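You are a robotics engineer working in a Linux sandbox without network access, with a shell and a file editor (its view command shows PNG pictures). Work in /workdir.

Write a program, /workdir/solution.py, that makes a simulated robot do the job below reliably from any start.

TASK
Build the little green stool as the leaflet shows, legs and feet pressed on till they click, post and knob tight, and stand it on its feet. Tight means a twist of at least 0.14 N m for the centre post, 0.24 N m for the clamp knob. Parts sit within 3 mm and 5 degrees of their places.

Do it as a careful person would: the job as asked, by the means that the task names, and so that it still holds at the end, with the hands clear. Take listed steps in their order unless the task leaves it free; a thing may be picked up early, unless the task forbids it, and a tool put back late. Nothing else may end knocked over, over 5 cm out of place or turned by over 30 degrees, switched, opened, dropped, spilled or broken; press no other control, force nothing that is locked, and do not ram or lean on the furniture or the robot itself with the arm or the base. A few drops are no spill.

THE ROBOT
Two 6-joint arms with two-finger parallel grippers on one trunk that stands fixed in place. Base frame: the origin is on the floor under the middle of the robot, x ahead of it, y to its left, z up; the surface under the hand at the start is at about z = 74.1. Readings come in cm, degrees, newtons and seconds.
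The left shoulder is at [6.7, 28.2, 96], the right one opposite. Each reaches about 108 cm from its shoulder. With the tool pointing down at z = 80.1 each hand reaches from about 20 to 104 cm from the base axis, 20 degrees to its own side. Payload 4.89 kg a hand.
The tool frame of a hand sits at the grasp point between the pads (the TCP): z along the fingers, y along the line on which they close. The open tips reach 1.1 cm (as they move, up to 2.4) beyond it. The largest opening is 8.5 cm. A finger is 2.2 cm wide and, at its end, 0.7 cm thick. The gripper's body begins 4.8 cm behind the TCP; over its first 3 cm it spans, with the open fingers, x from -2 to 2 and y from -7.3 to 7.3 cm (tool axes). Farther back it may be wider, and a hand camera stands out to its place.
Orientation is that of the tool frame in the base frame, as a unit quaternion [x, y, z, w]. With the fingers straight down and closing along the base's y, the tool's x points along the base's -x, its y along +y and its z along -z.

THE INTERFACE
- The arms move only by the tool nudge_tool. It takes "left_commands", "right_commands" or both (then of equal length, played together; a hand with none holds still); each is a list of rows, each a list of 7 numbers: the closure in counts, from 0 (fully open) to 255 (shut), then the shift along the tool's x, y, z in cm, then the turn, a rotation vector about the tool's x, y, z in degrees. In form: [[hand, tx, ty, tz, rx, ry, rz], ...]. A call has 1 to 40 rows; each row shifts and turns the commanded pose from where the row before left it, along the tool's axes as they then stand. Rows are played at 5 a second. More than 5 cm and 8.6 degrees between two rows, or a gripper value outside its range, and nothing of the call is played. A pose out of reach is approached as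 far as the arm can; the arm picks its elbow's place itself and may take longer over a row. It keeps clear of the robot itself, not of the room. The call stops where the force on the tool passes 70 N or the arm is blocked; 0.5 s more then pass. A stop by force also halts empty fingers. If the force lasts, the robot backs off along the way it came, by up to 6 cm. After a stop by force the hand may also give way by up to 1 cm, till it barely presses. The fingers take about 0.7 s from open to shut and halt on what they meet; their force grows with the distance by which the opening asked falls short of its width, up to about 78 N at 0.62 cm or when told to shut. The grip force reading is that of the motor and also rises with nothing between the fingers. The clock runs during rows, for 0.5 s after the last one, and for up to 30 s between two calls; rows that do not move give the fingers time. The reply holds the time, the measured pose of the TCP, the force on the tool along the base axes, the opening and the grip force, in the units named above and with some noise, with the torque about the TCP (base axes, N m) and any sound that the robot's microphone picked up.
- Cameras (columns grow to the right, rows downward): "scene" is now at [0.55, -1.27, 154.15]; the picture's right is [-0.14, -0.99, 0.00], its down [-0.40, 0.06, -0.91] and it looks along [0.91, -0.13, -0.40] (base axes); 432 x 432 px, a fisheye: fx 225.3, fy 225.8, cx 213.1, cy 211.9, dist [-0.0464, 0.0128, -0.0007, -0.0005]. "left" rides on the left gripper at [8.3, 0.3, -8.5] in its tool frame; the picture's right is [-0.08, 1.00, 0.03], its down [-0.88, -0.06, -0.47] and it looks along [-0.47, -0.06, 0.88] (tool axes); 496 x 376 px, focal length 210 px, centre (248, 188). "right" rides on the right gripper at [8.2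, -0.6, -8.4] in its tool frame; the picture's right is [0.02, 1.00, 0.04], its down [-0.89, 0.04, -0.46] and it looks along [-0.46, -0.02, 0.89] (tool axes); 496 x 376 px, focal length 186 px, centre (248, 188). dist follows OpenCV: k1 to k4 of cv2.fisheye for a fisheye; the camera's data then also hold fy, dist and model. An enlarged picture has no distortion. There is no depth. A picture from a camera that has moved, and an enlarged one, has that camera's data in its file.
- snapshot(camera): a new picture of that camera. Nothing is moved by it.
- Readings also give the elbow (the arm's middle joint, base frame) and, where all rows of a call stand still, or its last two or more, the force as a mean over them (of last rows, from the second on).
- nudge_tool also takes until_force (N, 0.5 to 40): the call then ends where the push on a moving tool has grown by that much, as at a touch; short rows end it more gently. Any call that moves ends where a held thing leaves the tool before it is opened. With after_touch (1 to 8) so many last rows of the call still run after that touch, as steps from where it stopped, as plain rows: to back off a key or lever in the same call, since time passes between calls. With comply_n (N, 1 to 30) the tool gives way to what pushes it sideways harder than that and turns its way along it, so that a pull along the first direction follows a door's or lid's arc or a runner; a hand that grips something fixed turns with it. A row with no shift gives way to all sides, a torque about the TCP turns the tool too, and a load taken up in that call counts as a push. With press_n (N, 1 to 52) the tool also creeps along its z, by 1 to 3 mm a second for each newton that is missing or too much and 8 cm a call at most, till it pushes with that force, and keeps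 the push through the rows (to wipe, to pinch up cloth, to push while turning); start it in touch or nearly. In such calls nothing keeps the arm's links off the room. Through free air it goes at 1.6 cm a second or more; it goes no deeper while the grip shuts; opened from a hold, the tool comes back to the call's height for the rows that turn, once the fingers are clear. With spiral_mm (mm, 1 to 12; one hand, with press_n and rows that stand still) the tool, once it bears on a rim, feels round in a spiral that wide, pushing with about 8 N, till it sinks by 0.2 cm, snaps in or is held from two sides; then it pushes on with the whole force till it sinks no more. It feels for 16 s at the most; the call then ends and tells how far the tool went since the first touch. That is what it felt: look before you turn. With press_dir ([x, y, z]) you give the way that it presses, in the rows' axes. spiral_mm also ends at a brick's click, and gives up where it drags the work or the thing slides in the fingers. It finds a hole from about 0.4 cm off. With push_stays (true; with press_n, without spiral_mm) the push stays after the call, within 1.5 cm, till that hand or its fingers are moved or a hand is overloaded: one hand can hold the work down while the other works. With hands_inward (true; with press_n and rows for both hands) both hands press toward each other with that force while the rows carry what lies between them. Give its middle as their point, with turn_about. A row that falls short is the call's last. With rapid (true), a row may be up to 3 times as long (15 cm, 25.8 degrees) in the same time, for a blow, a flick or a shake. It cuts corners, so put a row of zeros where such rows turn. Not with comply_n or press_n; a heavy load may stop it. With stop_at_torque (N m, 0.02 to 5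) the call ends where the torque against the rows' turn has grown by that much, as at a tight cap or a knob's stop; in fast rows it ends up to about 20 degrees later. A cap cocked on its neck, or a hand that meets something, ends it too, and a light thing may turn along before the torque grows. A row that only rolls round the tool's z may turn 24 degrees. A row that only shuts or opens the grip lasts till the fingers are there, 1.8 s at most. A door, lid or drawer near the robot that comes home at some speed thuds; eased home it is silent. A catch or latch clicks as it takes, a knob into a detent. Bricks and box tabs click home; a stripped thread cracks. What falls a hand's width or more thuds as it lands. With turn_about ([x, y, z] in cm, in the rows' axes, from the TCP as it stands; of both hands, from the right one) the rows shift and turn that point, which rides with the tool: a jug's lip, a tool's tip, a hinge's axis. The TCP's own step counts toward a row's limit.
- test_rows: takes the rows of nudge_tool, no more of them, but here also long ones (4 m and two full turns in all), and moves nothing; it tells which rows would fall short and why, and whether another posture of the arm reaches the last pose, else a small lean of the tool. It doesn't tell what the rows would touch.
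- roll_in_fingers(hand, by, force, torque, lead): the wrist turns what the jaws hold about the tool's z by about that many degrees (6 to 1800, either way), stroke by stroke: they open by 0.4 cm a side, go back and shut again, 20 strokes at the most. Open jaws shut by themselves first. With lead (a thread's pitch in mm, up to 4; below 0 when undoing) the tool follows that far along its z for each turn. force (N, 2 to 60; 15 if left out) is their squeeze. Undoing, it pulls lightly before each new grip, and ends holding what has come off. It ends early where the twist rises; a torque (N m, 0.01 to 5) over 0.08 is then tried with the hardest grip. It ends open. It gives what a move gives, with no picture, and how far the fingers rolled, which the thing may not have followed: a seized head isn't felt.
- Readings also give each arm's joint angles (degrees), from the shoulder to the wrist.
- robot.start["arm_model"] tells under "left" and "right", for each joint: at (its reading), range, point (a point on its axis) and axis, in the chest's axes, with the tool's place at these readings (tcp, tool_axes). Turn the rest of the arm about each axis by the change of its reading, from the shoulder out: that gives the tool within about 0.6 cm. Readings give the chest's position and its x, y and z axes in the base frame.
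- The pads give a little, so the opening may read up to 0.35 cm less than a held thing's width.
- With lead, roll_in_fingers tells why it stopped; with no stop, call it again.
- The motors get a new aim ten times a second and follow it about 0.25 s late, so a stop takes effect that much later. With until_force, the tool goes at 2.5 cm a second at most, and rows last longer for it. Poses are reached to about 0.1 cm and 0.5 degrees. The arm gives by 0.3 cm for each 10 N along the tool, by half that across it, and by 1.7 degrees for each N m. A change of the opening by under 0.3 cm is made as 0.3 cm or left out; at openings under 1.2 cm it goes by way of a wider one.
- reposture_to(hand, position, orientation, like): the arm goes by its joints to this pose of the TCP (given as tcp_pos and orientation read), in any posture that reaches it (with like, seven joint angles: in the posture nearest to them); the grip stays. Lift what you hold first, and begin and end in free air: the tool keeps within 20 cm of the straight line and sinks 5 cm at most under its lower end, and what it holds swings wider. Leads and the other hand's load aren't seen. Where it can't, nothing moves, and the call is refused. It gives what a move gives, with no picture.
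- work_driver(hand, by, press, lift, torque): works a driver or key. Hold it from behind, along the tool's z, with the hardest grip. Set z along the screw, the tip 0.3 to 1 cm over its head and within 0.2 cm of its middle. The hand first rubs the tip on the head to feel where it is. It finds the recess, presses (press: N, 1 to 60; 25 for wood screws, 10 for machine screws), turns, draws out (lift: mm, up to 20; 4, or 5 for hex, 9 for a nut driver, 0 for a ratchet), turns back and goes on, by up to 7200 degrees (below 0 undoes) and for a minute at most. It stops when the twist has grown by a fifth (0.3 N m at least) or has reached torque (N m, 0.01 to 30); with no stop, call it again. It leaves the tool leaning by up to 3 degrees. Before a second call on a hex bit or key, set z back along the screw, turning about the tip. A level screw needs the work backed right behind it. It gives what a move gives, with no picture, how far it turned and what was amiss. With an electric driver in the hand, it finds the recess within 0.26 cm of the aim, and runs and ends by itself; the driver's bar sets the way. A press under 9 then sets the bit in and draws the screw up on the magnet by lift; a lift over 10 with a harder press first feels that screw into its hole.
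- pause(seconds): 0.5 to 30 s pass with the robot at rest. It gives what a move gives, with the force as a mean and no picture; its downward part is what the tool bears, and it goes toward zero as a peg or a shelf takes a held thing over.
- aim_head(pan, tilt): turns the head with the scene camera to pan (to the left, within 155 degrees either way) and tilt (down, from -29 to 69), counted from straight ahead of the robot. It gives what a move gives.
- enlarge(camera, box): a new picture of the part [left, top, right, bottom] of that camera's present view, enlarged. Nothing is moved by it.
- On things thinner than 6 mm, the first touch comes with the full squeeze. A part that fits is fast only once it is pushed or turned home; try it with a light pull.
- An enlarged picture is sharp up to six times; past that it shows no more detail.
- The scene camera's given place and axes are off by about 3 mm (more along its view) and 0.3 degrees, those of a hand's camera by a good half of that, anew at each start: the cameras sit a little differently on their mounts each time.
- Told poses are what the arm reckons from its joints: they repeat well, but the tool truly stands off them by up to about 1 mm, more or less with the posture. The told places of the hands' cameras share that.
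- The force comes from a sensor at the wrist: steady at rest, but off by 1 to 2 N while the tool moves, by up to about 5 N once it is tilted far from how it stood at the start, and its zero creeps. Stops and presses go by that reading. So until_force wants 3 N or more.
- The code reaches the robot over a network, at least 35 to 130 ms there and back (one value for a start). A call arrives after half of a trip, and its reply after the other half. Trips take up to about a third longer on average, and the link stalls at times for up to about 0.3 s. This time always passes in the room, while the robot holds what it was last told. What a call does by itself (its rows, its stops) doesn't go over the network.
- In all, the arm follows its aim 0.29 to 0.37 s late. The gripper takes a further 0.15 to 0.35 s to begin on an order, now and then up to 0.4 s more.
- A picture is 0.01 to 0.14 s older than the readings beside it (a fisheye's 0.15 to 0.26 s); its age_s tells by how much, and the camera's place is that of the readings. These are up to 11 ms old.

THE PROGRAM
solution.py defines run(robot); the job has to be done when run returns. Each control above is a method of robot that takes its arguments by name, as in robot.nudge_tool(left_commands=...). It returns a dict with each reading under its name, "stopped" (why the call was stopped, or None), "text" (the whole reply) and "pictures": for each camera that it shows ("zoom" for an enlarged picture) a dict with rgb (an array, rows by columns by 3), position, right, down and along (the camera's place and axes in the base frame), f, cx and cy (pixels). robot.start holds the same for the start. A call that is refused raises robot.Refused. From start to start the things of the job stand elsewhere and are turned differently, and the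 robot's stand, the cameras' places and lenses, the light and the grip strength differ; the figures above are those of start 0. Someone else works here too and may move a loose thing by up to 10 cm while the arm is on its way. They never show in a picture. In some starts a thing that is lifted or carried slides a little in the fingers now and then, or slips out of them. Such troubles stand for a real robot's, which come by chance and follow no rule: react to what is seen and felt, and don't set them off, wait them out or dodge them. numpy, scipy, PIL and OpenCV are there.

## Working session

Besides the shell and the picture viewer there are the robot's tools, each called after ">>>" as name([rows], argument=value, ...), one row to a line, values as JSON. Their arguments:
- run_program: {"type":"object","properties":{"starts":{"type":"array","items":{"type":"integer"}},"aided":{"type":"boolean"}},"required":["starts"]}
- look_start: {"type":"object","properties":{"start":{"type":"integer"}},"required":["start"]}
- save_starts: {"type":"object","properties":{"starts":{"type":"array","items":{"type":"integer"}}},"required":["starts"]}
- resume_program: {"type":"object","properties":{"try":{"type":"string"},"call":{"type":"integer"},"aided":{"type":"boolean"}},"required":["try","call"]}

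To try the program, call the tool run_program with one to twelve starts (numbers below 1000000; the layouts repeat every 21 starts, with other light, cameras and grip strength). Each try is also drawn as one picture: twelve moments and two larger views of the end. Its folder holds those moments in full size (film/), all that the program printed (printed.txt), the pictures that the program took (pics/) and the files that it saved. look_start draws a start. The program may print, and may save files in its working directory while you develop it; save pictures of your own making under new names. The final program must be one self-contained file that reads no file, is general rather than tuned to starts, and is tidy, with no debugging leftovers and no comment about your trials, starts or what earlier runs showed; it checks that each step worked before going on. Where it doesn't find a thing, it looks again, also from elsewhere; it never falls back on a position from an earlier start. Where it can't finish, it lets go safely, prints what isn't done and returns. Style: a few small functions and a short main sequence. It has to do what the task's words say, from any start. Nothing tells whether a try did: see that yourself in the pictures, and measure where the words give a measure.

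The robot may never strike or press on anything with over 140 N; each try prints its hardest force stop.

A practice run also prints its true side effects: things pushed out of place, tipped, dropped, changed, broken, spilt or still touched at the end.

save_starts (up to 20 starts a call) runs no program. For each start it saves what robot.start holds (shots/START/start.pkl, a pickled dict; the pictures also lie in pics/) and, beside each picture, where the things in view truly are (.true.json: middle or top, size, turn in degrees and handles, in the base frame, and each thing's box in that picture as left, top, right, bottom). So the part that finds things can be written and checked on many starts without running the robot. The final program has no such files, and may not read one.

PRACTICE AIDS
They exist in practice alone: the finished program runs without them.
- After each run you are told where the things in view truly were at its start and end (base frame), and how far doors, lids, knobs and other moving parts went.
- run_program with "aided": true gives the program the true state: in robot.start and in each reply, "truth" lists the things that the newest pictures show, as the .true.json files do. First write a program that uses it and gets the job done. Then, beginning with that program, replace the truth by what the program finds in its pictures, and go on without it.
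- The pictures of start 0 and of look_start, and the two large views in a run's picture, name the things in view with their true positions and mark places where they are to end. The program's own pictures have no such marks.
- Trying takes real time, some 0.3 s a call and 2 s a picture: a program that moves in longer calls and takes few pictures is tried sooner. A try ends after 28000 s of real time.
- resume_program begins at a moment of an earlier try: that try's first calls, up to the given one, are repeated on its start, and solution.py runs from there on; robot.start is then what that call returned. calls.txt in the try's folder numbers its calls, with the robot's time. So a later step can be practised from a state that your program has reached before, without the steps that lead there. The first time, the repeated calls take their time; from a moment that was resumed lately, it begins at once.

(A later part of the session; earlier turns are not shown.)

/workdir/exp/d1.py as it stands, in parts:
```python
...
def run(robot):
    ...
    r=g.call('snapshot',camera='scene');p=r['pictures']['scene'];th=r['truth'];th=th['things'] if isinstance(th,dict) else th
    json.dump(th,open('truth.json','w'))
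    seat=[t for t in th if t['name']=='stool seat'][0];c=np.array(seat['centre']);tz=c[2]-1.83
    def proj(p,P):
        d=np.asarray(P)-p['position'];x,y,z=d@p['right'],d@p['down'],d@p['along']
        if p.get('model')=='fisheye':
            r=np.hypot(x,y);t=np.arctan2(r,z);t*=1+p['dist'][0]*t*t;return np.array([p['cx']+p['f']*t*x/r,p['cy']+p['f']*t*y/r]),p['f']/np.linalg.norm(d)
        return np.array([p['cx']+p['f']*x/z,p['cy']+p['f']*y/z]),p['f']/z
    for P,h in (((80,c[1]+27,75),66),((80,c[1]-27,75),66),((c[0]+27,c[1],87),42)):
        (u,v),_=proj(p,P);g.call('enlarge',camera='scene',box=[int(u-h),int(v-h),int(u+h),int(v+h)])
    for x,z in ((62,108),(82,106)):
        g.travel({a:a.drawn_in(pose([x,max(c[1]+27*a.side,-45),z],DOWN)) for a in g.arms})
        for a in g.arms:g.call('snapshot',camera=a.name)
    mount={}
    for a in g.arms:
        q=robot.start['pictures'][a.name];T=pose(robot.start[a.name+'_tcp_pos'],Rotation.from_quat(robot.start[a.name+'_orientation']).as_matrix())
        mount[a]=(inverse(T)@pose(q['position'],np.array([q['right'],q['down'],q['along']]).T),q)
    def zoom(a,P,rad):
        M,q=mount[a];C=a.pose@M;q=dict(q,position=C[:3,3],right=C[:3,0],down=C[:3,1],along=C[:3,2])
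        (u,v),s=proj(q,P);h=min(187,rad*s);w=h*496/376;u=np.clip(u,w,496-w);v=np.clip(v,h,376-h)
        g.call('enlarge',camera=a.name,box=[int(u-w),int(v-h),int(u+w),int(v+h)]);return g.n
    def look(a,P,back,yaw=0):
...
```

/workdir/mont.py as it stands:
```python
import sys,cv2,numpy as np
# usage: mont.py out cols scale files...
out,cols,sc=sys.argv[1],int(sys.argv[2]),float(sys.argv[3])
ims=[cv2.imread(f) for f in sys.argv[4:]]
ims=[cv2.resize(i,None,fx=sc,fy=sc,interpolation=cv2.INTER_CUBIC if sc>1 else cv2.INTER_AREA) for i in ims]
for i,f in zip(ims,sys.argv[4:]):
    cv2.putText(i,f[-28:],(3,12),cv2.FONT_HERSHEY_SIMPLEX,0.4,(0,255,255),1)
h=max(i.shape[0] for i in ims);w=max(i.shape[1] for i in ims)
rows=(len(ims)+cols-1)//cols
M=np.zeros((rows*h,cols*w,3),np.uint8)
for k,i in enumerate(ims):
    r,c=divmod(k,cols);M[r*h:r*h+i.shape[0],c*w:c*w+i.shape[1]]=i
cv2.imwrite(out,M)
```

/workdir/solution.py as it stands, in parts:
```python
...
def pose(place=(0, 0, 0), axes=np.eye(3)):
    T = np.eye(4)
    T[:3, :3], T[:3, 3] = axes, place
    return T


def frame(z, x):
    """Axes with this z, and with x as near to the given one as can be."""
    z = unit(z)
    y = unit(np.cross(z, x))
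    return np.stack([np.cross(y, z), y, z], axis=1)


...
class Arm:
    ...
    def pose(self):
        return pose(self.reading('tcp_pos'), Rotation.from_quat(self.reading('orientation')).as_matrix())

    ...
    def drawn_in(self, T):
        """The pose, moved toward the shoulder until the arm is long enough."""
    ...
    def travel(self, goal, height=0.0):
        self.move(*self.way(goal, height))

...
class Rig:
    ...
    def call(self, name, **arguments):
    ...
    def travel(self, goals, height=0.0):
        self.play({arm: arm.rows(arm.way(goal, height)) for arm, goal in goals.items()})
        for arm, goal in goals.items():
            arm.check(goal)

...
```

View /tmp/m.png

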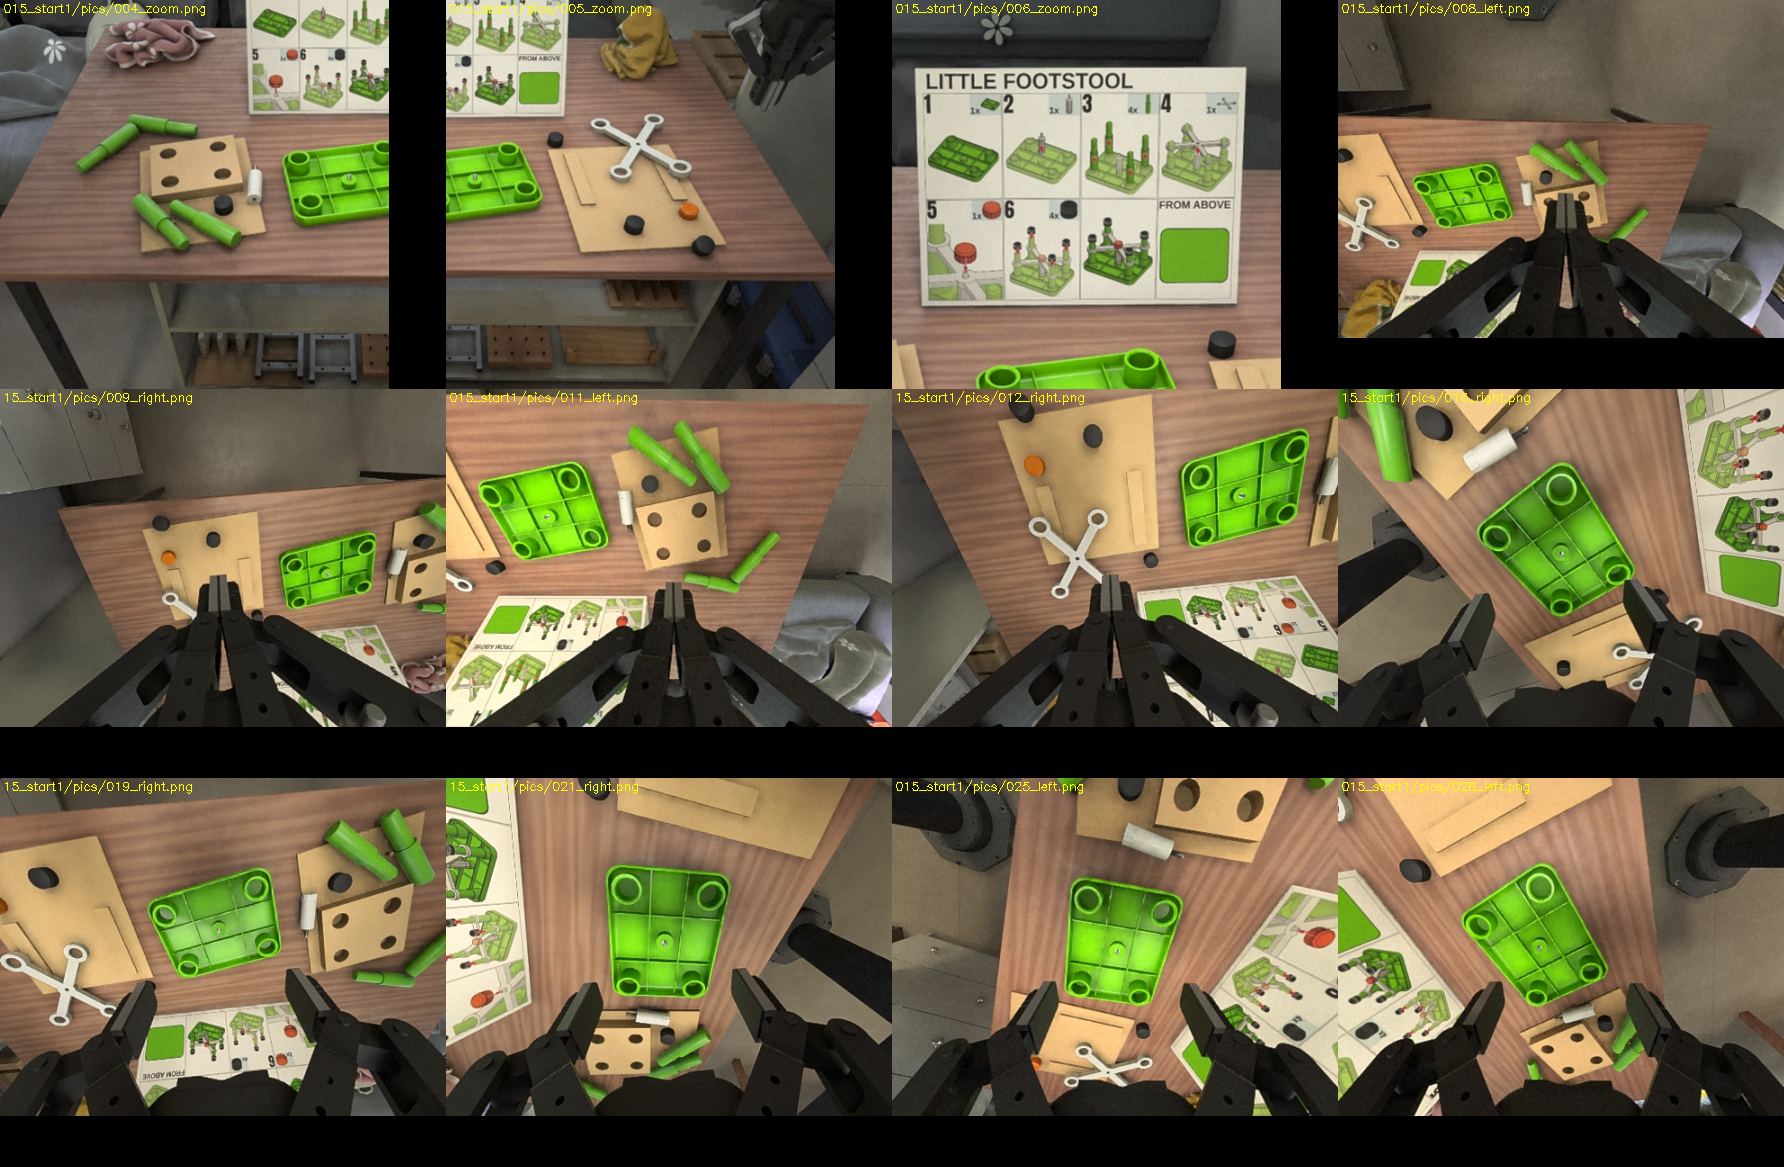

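View /tmp/m2.png

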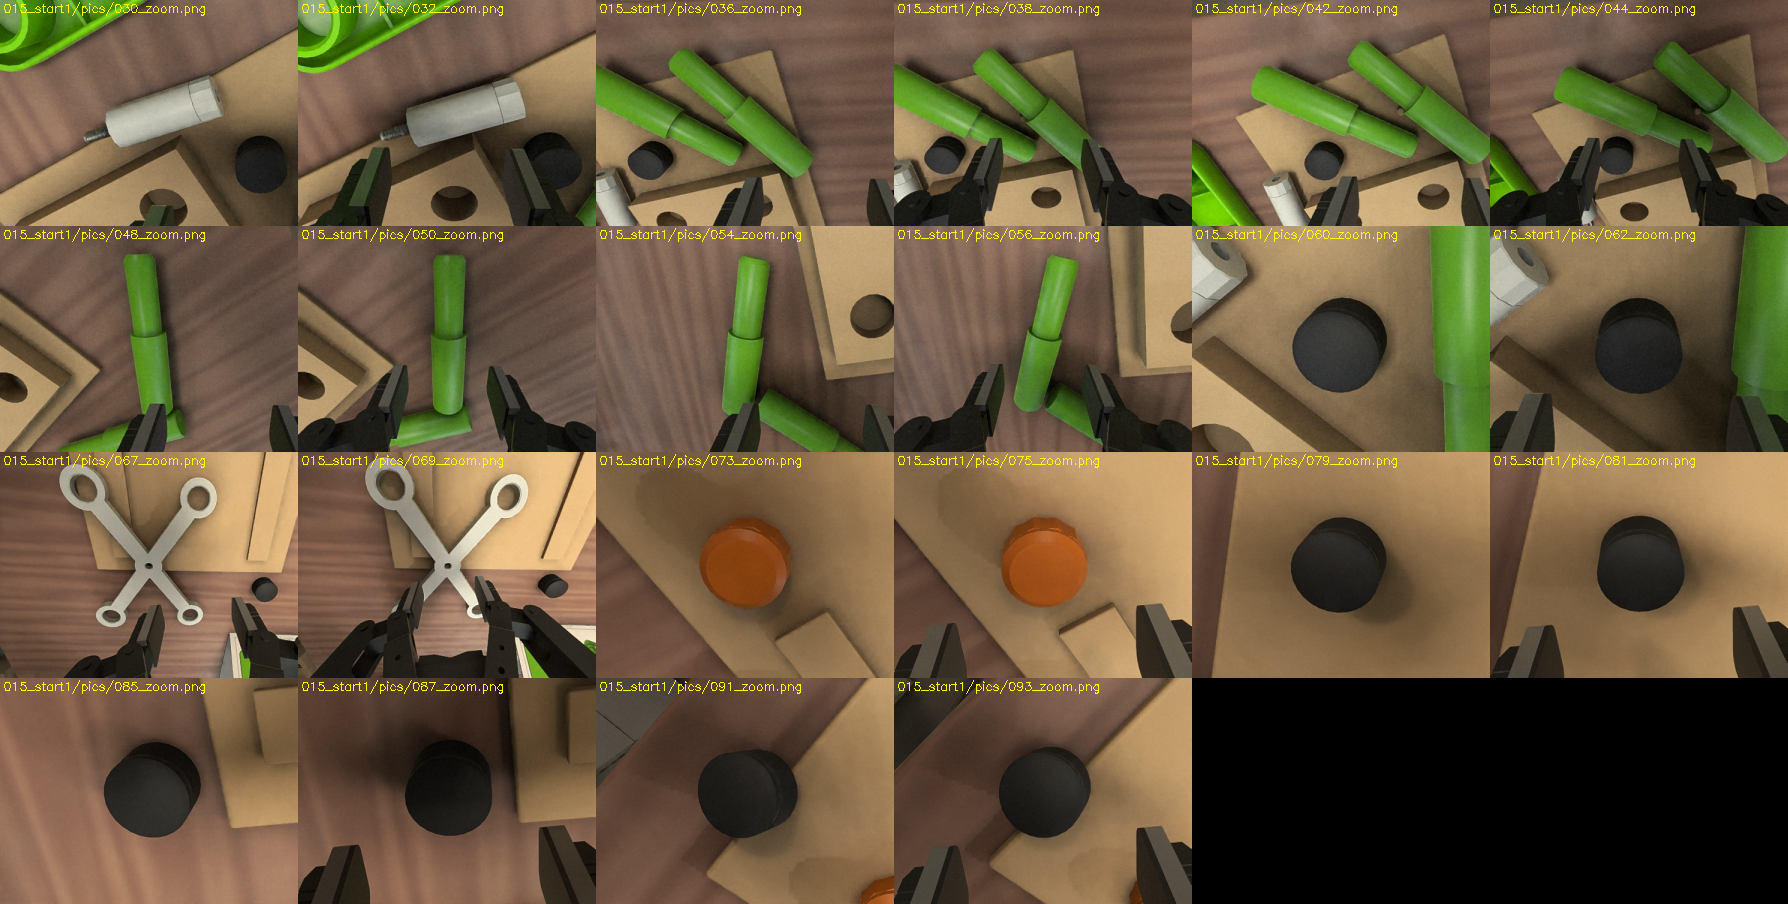

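```bash
cd /workdir && python3 - <<'E'
s=open('exp/d1.py').read()
a=s.index("    for x,z in ((62,108)");b=s.index("    mount={}")
s=s[:a]+'''    for a in g.arms:a.width=8.5
    g.travel({a:a.drawn_in(pose([81,c[1]+16*a.side,114],frame([0,-a.side*np.sin(.42),-np.cos(.42)],a.side*Y))) for a in g.arms})
    for a in g.arms:g.call('snapshot',camera=a.name)
'''+s[b:]
open('exp/d1.py','w').write(s)
E
cat src/10* src/20* src/90* exp/d1.py > solution.py
```

```text
(no output)
```

>>> run_program(starts=[21,23,24,25], aided=true)

```text
start 21: the program ran to its end; ended at 82 s after 58 calls; force stops 0; side effects: none; picture: runs/016_start21/film.png
truly, at the start (base frame, cm): stool seat middle [76.5, -11.5, 75.9], turned -103.0 degrees; cross brace middle [76.2, -54.3, 75.8], turned -158.0 degrees; centre post middle [68.2, 19.7, 76.1], turned 19.0 degrees; stool leg middle [74.5, 31.7, 75.9], turned 139.0 degrees; stool leg middle [75.8, 13.9, 82.1], turned -60.0 degrees; stool leg middle [87.5, 30.8, 75.6], turned 179.0 degrees; stool leg middle [93.7, 18.9, 75.6], turned 81.0 degrees; clamp knob middle [63.4, 10.4, 75.8], turned -104.0 degrees; rubber foot middle [66.3, -30.0, 76.0], turned -119.0 degrees; rubber foot middle [61.8, -45.0, 76.0], turned 179.0 degrees; rubber foot middle [69.6, -35.2, 76.0], turned -117.0 degrees; rubber foot middle [74.2, -35.9, 76.0], turned 69.0 degrees; stool brace insert middle [76.8, -40.9, 74.8], turned -106.0 degrees; stool leg insert middle [76.1, 18.7, 75.6], turned -99.0 degrees
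truly, at the end (base frame, cm): stool seat middle [76.5, -11.5, 75.9], turned -103.0 degrees; cross brace middle [76.2, -54.3, 75.8], turned -158.0 degrees; centre post middle [68.2, 19.7, 76.1], turned 19.0 degrees; stool leg middle [74.5, 31.7, 75.9], turned 139.0 degrees; stool leg middle [75.8, 13.9, 82.1], turned -60.0 degrees; stool leg middle [87.5, 30.8, 75.6], turned 179.0 degrees; stool leg middle [93.7, 18.9, 75.6], turned 81.0 degrees; clamp knob middle [63.4, 10.4, 75.8], turned -104.0 degrees; rubber foot middle [66.3, -30.0, 76.0], turned -119.0 degrees; rubber foot middle [61.8, -45.0, 76.0], turned 179.0 degrees; rubber foot middle [69.6, -35.2, 76.0], turned -117.0 degrees; rubber foot middle [74.2, -35.9, 76.0], turned 69.0 degrees

start 23: the program ran to its end; ended at 95 s after 78 calls; force stops 0; side effects: none; picture: runs/016_start23/film.png
truly, at the start (base frame, cm): stool seat middle [84.1, -4.2, 76.5], turned -1.0 degrees; cross brace middle [83.5, -41.7, 76.5], turned -100.0 degrees; centre post middle [65.2, 11.1, 76.0], turned 80.0 degrees; stool leg middle [77.7, 27.3, 77.0], turned -177.0 degrees; stool leg middle [68.1, 30.8, 76.8], turned 125.0 degrees; stool leg middle [94.1, 40.5, 76.2], turned -106.0 degrees; stool leg middle [99.3, 16.9, 76.2], turned 15.0 degrees; clamp knob middle [75.1, 22.3, 76.3], turned -128.0 degrees; rubber foot middle [64.9, -30.4, 76.5], turned -117.0 degrees; rubber foot middle [65.8, -50.8, 76.5], turned 146.0 degrees; rubber foot middle [65.8, -35.9, 76.5], turned -129.0 degrees; rubber foot middle [62.8, -45.9, 76.5], turned -4.0 degrees; stool brace insert middle [76.2, -40.2, 75.3], turned -94.0 degrees; stool leg insert middle [82.3, 20.0, 76.2], turned -93.0 degrees
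truly, at the end (base frame, cm): stool seat middle [84.1, -4.2, 76.5], turned -1.0 degrees; cross brace middle [83.5, -41.7, 76.5], turned -100.0 degrees; centre post middle [62.8, 1.5, 76.0], turned 167.0 degrees; stool leg middle [77.7, 27.3, 77.0], turned -177.0 degrees; stool leg middle [68.1, 30.8, 76.8], turned 125.0 degrees; stool leg middle [94.1, 40.5, 76.2], turned -106.0 degrees; stool leg middle [99.3, 16.9, 76.2], turned 15.0 degrees; clamp knob middle [75.1, 22.3, 76.3], turned -128.0 degrees; rubber foot middle [64.9, -30.4, 76.5], turned -117.0 degrees; rubber foot middle [65.8, -50.8, 76.5], turned 146.0 degrees; rubber foot middle [65.8, -35.9, 76.5], turned -129.0 degrees; rubber foot middle [62.8, -45.9, 76.5], turned -4.0 degrees

start 24: the program crashed; ended at 47 s after 31 calls; force stops 0; side effects: none; picture: runs/016_start24/film.png
truly, at the start (base frame, cm): stool seat middle [87.1, -12.2, 75.5], turned -43.0 degrees; cross brace middle [90.3, -47.7, 75.7], turned 39.0 degrees; centre post middle [76.3, -1.4, 75.0], turned 133.0 degrees; stool leg middle [84.7, 35.2, 75.2], turned -87.0 degrees; stool leg middle [76.8, 18.2, 76.0], turned 177.0 degrees; stool leg middle [106.1, 12.5, 75.2], turned -154.0 degrees; stool leg middle [91.8, 13.1, 81.6], turned 3.0 degrees; clamp knob middle [70.6, 21.6, 75.4], turned -114.0 degrees; rubber foot middle [75.0, -31.8, 75.6], turned 76.0 degrees; rubber foot middle [67.5, -46.1, 75.6], turned 119.0 degrees; rubber foot middle [75.8, -39.1, 75.6], turned -105.0 degrees; rubber foot middle [69.0, -35.4, 75.6], turned -78.0 degrees; stool brace insert middle [81.7, -39.8, 74.4], turned -107.0 degrees; stool leg insert middle [82.8, 17.2, 75.2], turned -85.0 degrees
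truly, at the end (base frame, cm): stool seat middle [87.1, -12.2, 75.5], turned -43.0 degrees; cross brace middle [90.3, -47.7, 75.7], turned 39.0 degrees; centre post middle [76.3, -1.4, 75.0], turned 133.0 degrees; stool leg middle [84.7, 35.2, 75.2], turned -87.0 degrees; stool leg middle [76.8, 18.2, 76.0], turned 177.0 degrees; stool leg middle [106.1, 12.5, 75.2], turned -154.0 degrees; stool leg middle [91.8, 13.1, 81.6], turned 3.0 degrees; clamp knob middle [70.6, 21.6, 75.4], turned -114.0 degrees; rubber foot middle [75.0, -31.8, 75.6], turned 76.0 degrees; rubber foot middle [67.5, -46.1, 75.6], turned 119.0 degrees; rubber foot middle [75.8, -39.1, 75.6], turned -105.0 degrees; rubber foot middle [69.0, -35.4, 75.6], turned -78.0 degrees; stool leg insert middle [82.8, 17.2, 75.2], turned -85.0 degrees
Traceback (most recent call last):
  File "solution.py", line 286, in run
    if any(u is not t and u['name']=='stool leg' and u['tilt']<30 and np.linalg.norm(np.array(u['centre'])[:2]-B[:2,3]+10*B[:2,2])<19 for u in th):continue
       ~~~^^^^^^^^^^^^^^^^^^^^^^^^^^^^^^^^^^^^^^^^^^^^^^^^^^^^^^^^^^^^^^^^^^^^^^^^^^^^^^^^^^^^^^^^^^^^^^^^^^^^^^^^^^^^^^^^^^^^^^^^^^^^^^^^^^^^^^^^
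  File "solution.py", line 286, in <genexpr>
    if any(u is not t and u['name']=='stool leg' and u['tilt']<30 and np.linalg.norm(np.array(u['centre'])[:2]-B[:2,3]+10*B[:2,2])<19 for u in th):continue
                                                                                                               ~^^^^^^
TypeError: 'NoneType' object is not subscriptable

start 25: the program ran to its end; ended at 99 s after 78 calls; force stops 0; side effects: none; picture: runs/016_start25/film.png
truly, at the start (base frame, cm): stool seat middle [87.9, -1.7, 74.9], turned 101.0 degrees; cross brace middle [92.9, -39.6, 74.9], turned 70.0 degrees; centre post middle [65.3, 6.6, 74.4], turned 74.0 degrees; stool leg middle [66.5, 37.6, 74.9], turned 146.0 degrees; stool leg middle [64.6, 19.8, 75.3], turned 73.0 degrees; stool leg middle [97.3, 20.9, 74.6], turned 4.0 degrees; stool leg middle [93.6, 27.3, 74.6], turned 2.0 degrees; clamp knob middle [74.9, -47.0, 74.8], turned 22.0 degrees; rubber foot middle [75.5, -24.8, 75.0], turned 55.0 degrees; rubber foot middle [72.7, -34.2, 75.0], turned 11.0 degrees; rubber foot middle [72.2, -29.9, 75.0], turned -76.0 degrees; rubber foot middle [69.0, 24.0, 74.9], turned 127.0 degrees; stool brace insert middle [83.2, -35.4, 73.8], turned -87.0 degrees; stool leg insert middle [77.9, 26.2, 74.6], turned -83.0 degrees
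truly, at the end (base frame, cm): stool seat middle [87.9, -1.7, 74.9], turned 101.0 degrees; cross brace middle [92.9, -39.6, 74.9], turned 70.0 degrees; centre post middle [65.3, 6.6, 74.4], turned 74.0 degrees; stool leg middle [66.5, 37.6, 74.9], turned 146.0 degrees; stool leg middle [64.6, 19.8, 75.3], turned 73.0 degrees; stool leg middle [97.3, 20.9, 74.6], turned 4.0 degrees; stool leg middle [93.6, 27.3, 74.6], turned 2.0 degrees; clamp knob middle [74.9, -47.0, 74.8], turned 22.0 degrees; rubber foot middle [75.5, -24.8, 75.0], turned 55.0 degrees; rubber foot middle [72.7, -34.2, 75.0], turned 11.0 degrees; rubber foot middle [72.2, -29.9, 75.0], turned -76.0 degrees; rubber foot middle [69.0, 24.0, 74.9], turned 127.0 degrees
```

```bash
cd /workdir; tail -qn1 runs/016*/log.txt | cut -c1-200; python3 mont.py /tmp/m.png 5 0.75 $(for d in runs/016*; do ls $d/pics/*.png|grep -v -e /000_ -e _scene | head -5; done)
```

```text
real 66.99121761322021
real 80.6245768070221
  #31 t47  L2 [84.71, 35.17, 88.19] F[0.1, -0.4, -0.9] Mz0.0 op5.19/0 q7=78
real 80.69146752357483
```

View /tmp/m.png

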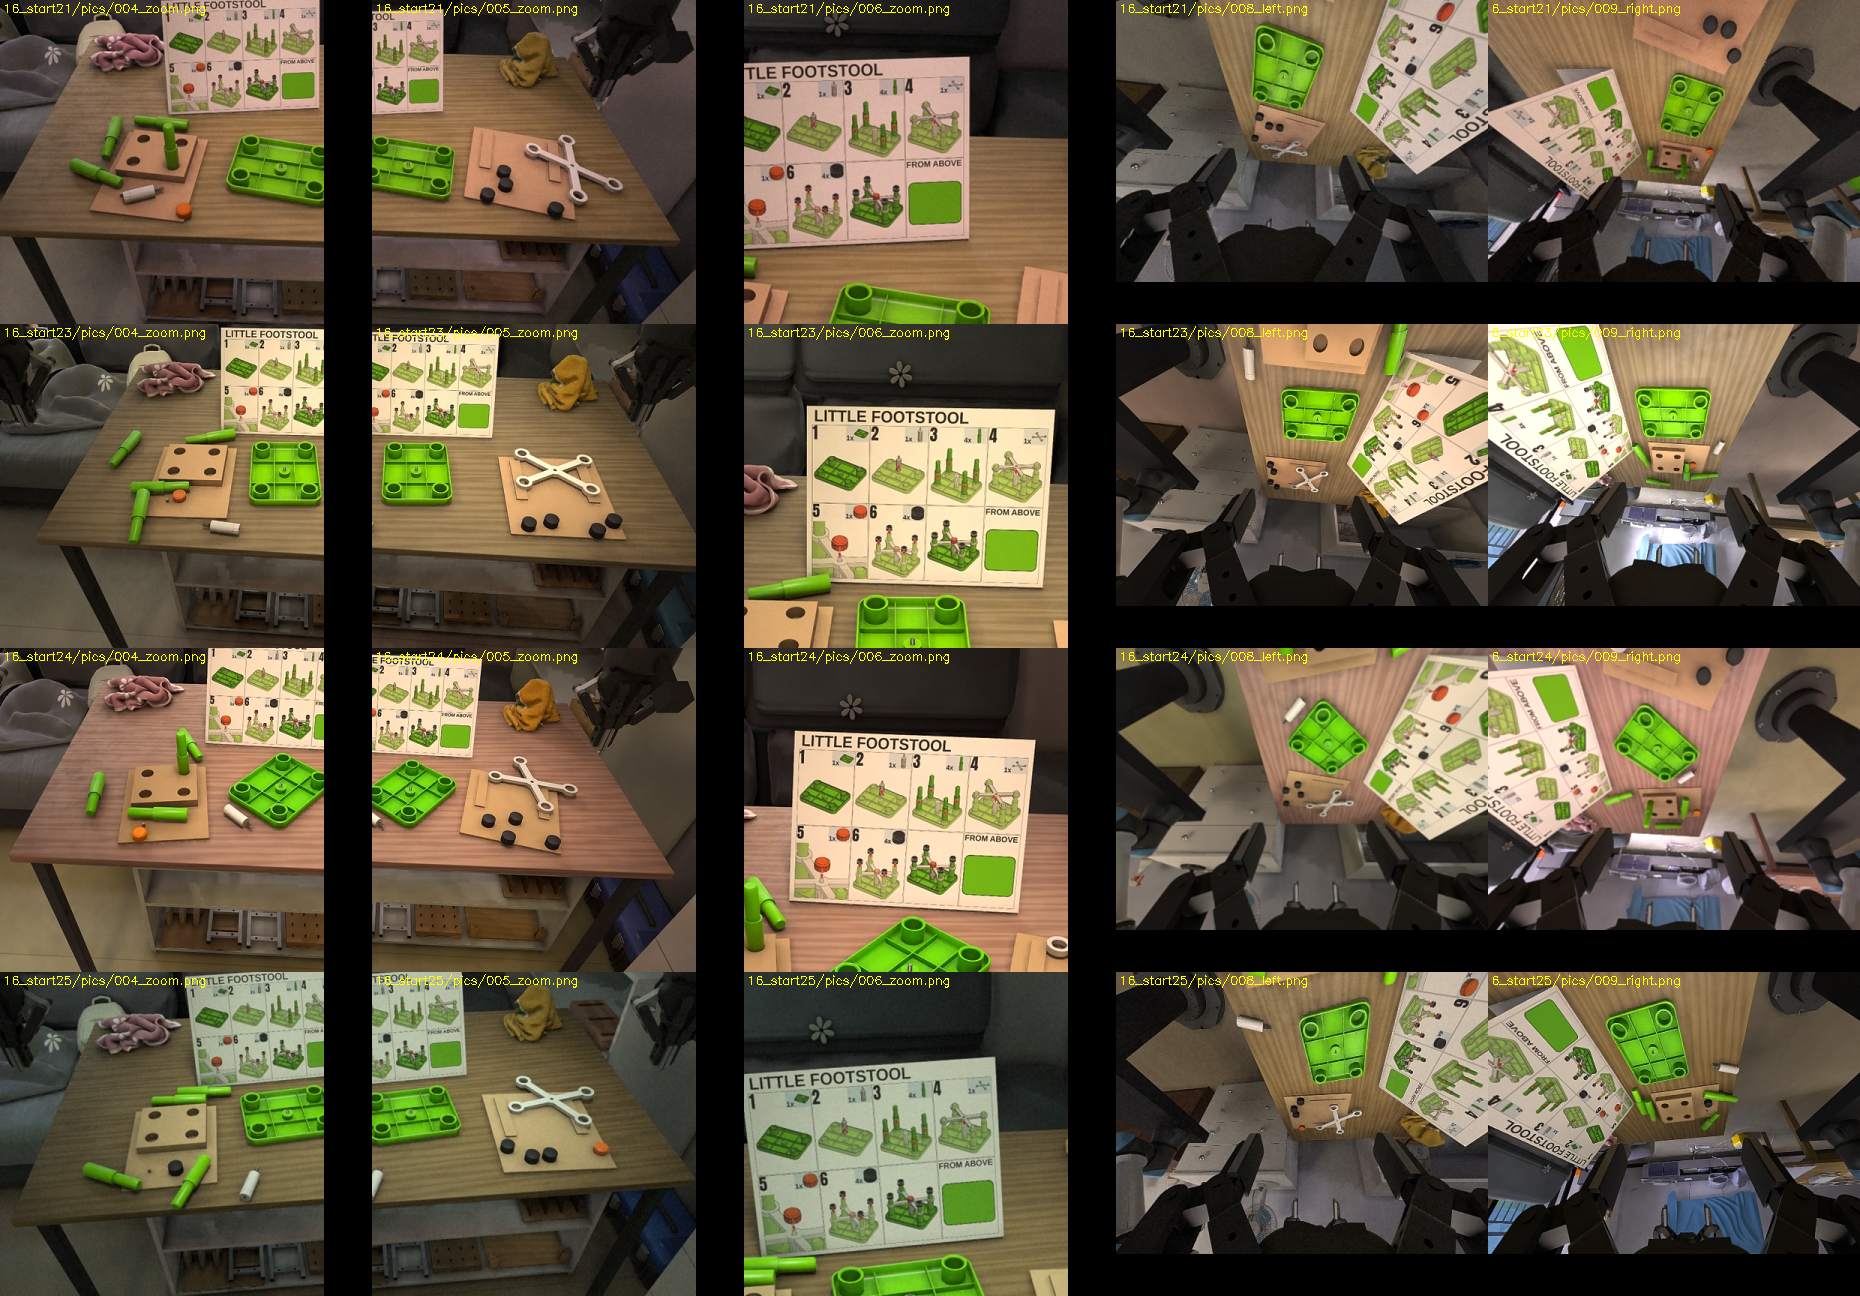

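```bash
cd /workdir && python3 - <<'E'
s=open('exp/d1.py').read()
s=s.replace("pose([81,c[1]+16*a.side,114],frame([0,-a.side*np.sin(.42)","pose([82,c[1]+24*a.side,108],frame([0,a.side*np.sin(.42)")
s=s.replace("            if any(u is not t","            if A is None or B is None or (P[0]>c[0]+8 and abs(P[1]-c[1])<33):continue\n            if any(u is not t")
s=s.replace("(c[0]+27,c[1],87)","(c[0]+22,c[1]+3,87)")
open('exp/d1.py','w').write(s)
E
cat src/10* src/20* src/90* exp/d1.py > solution.py
```

```text
(no output)
```

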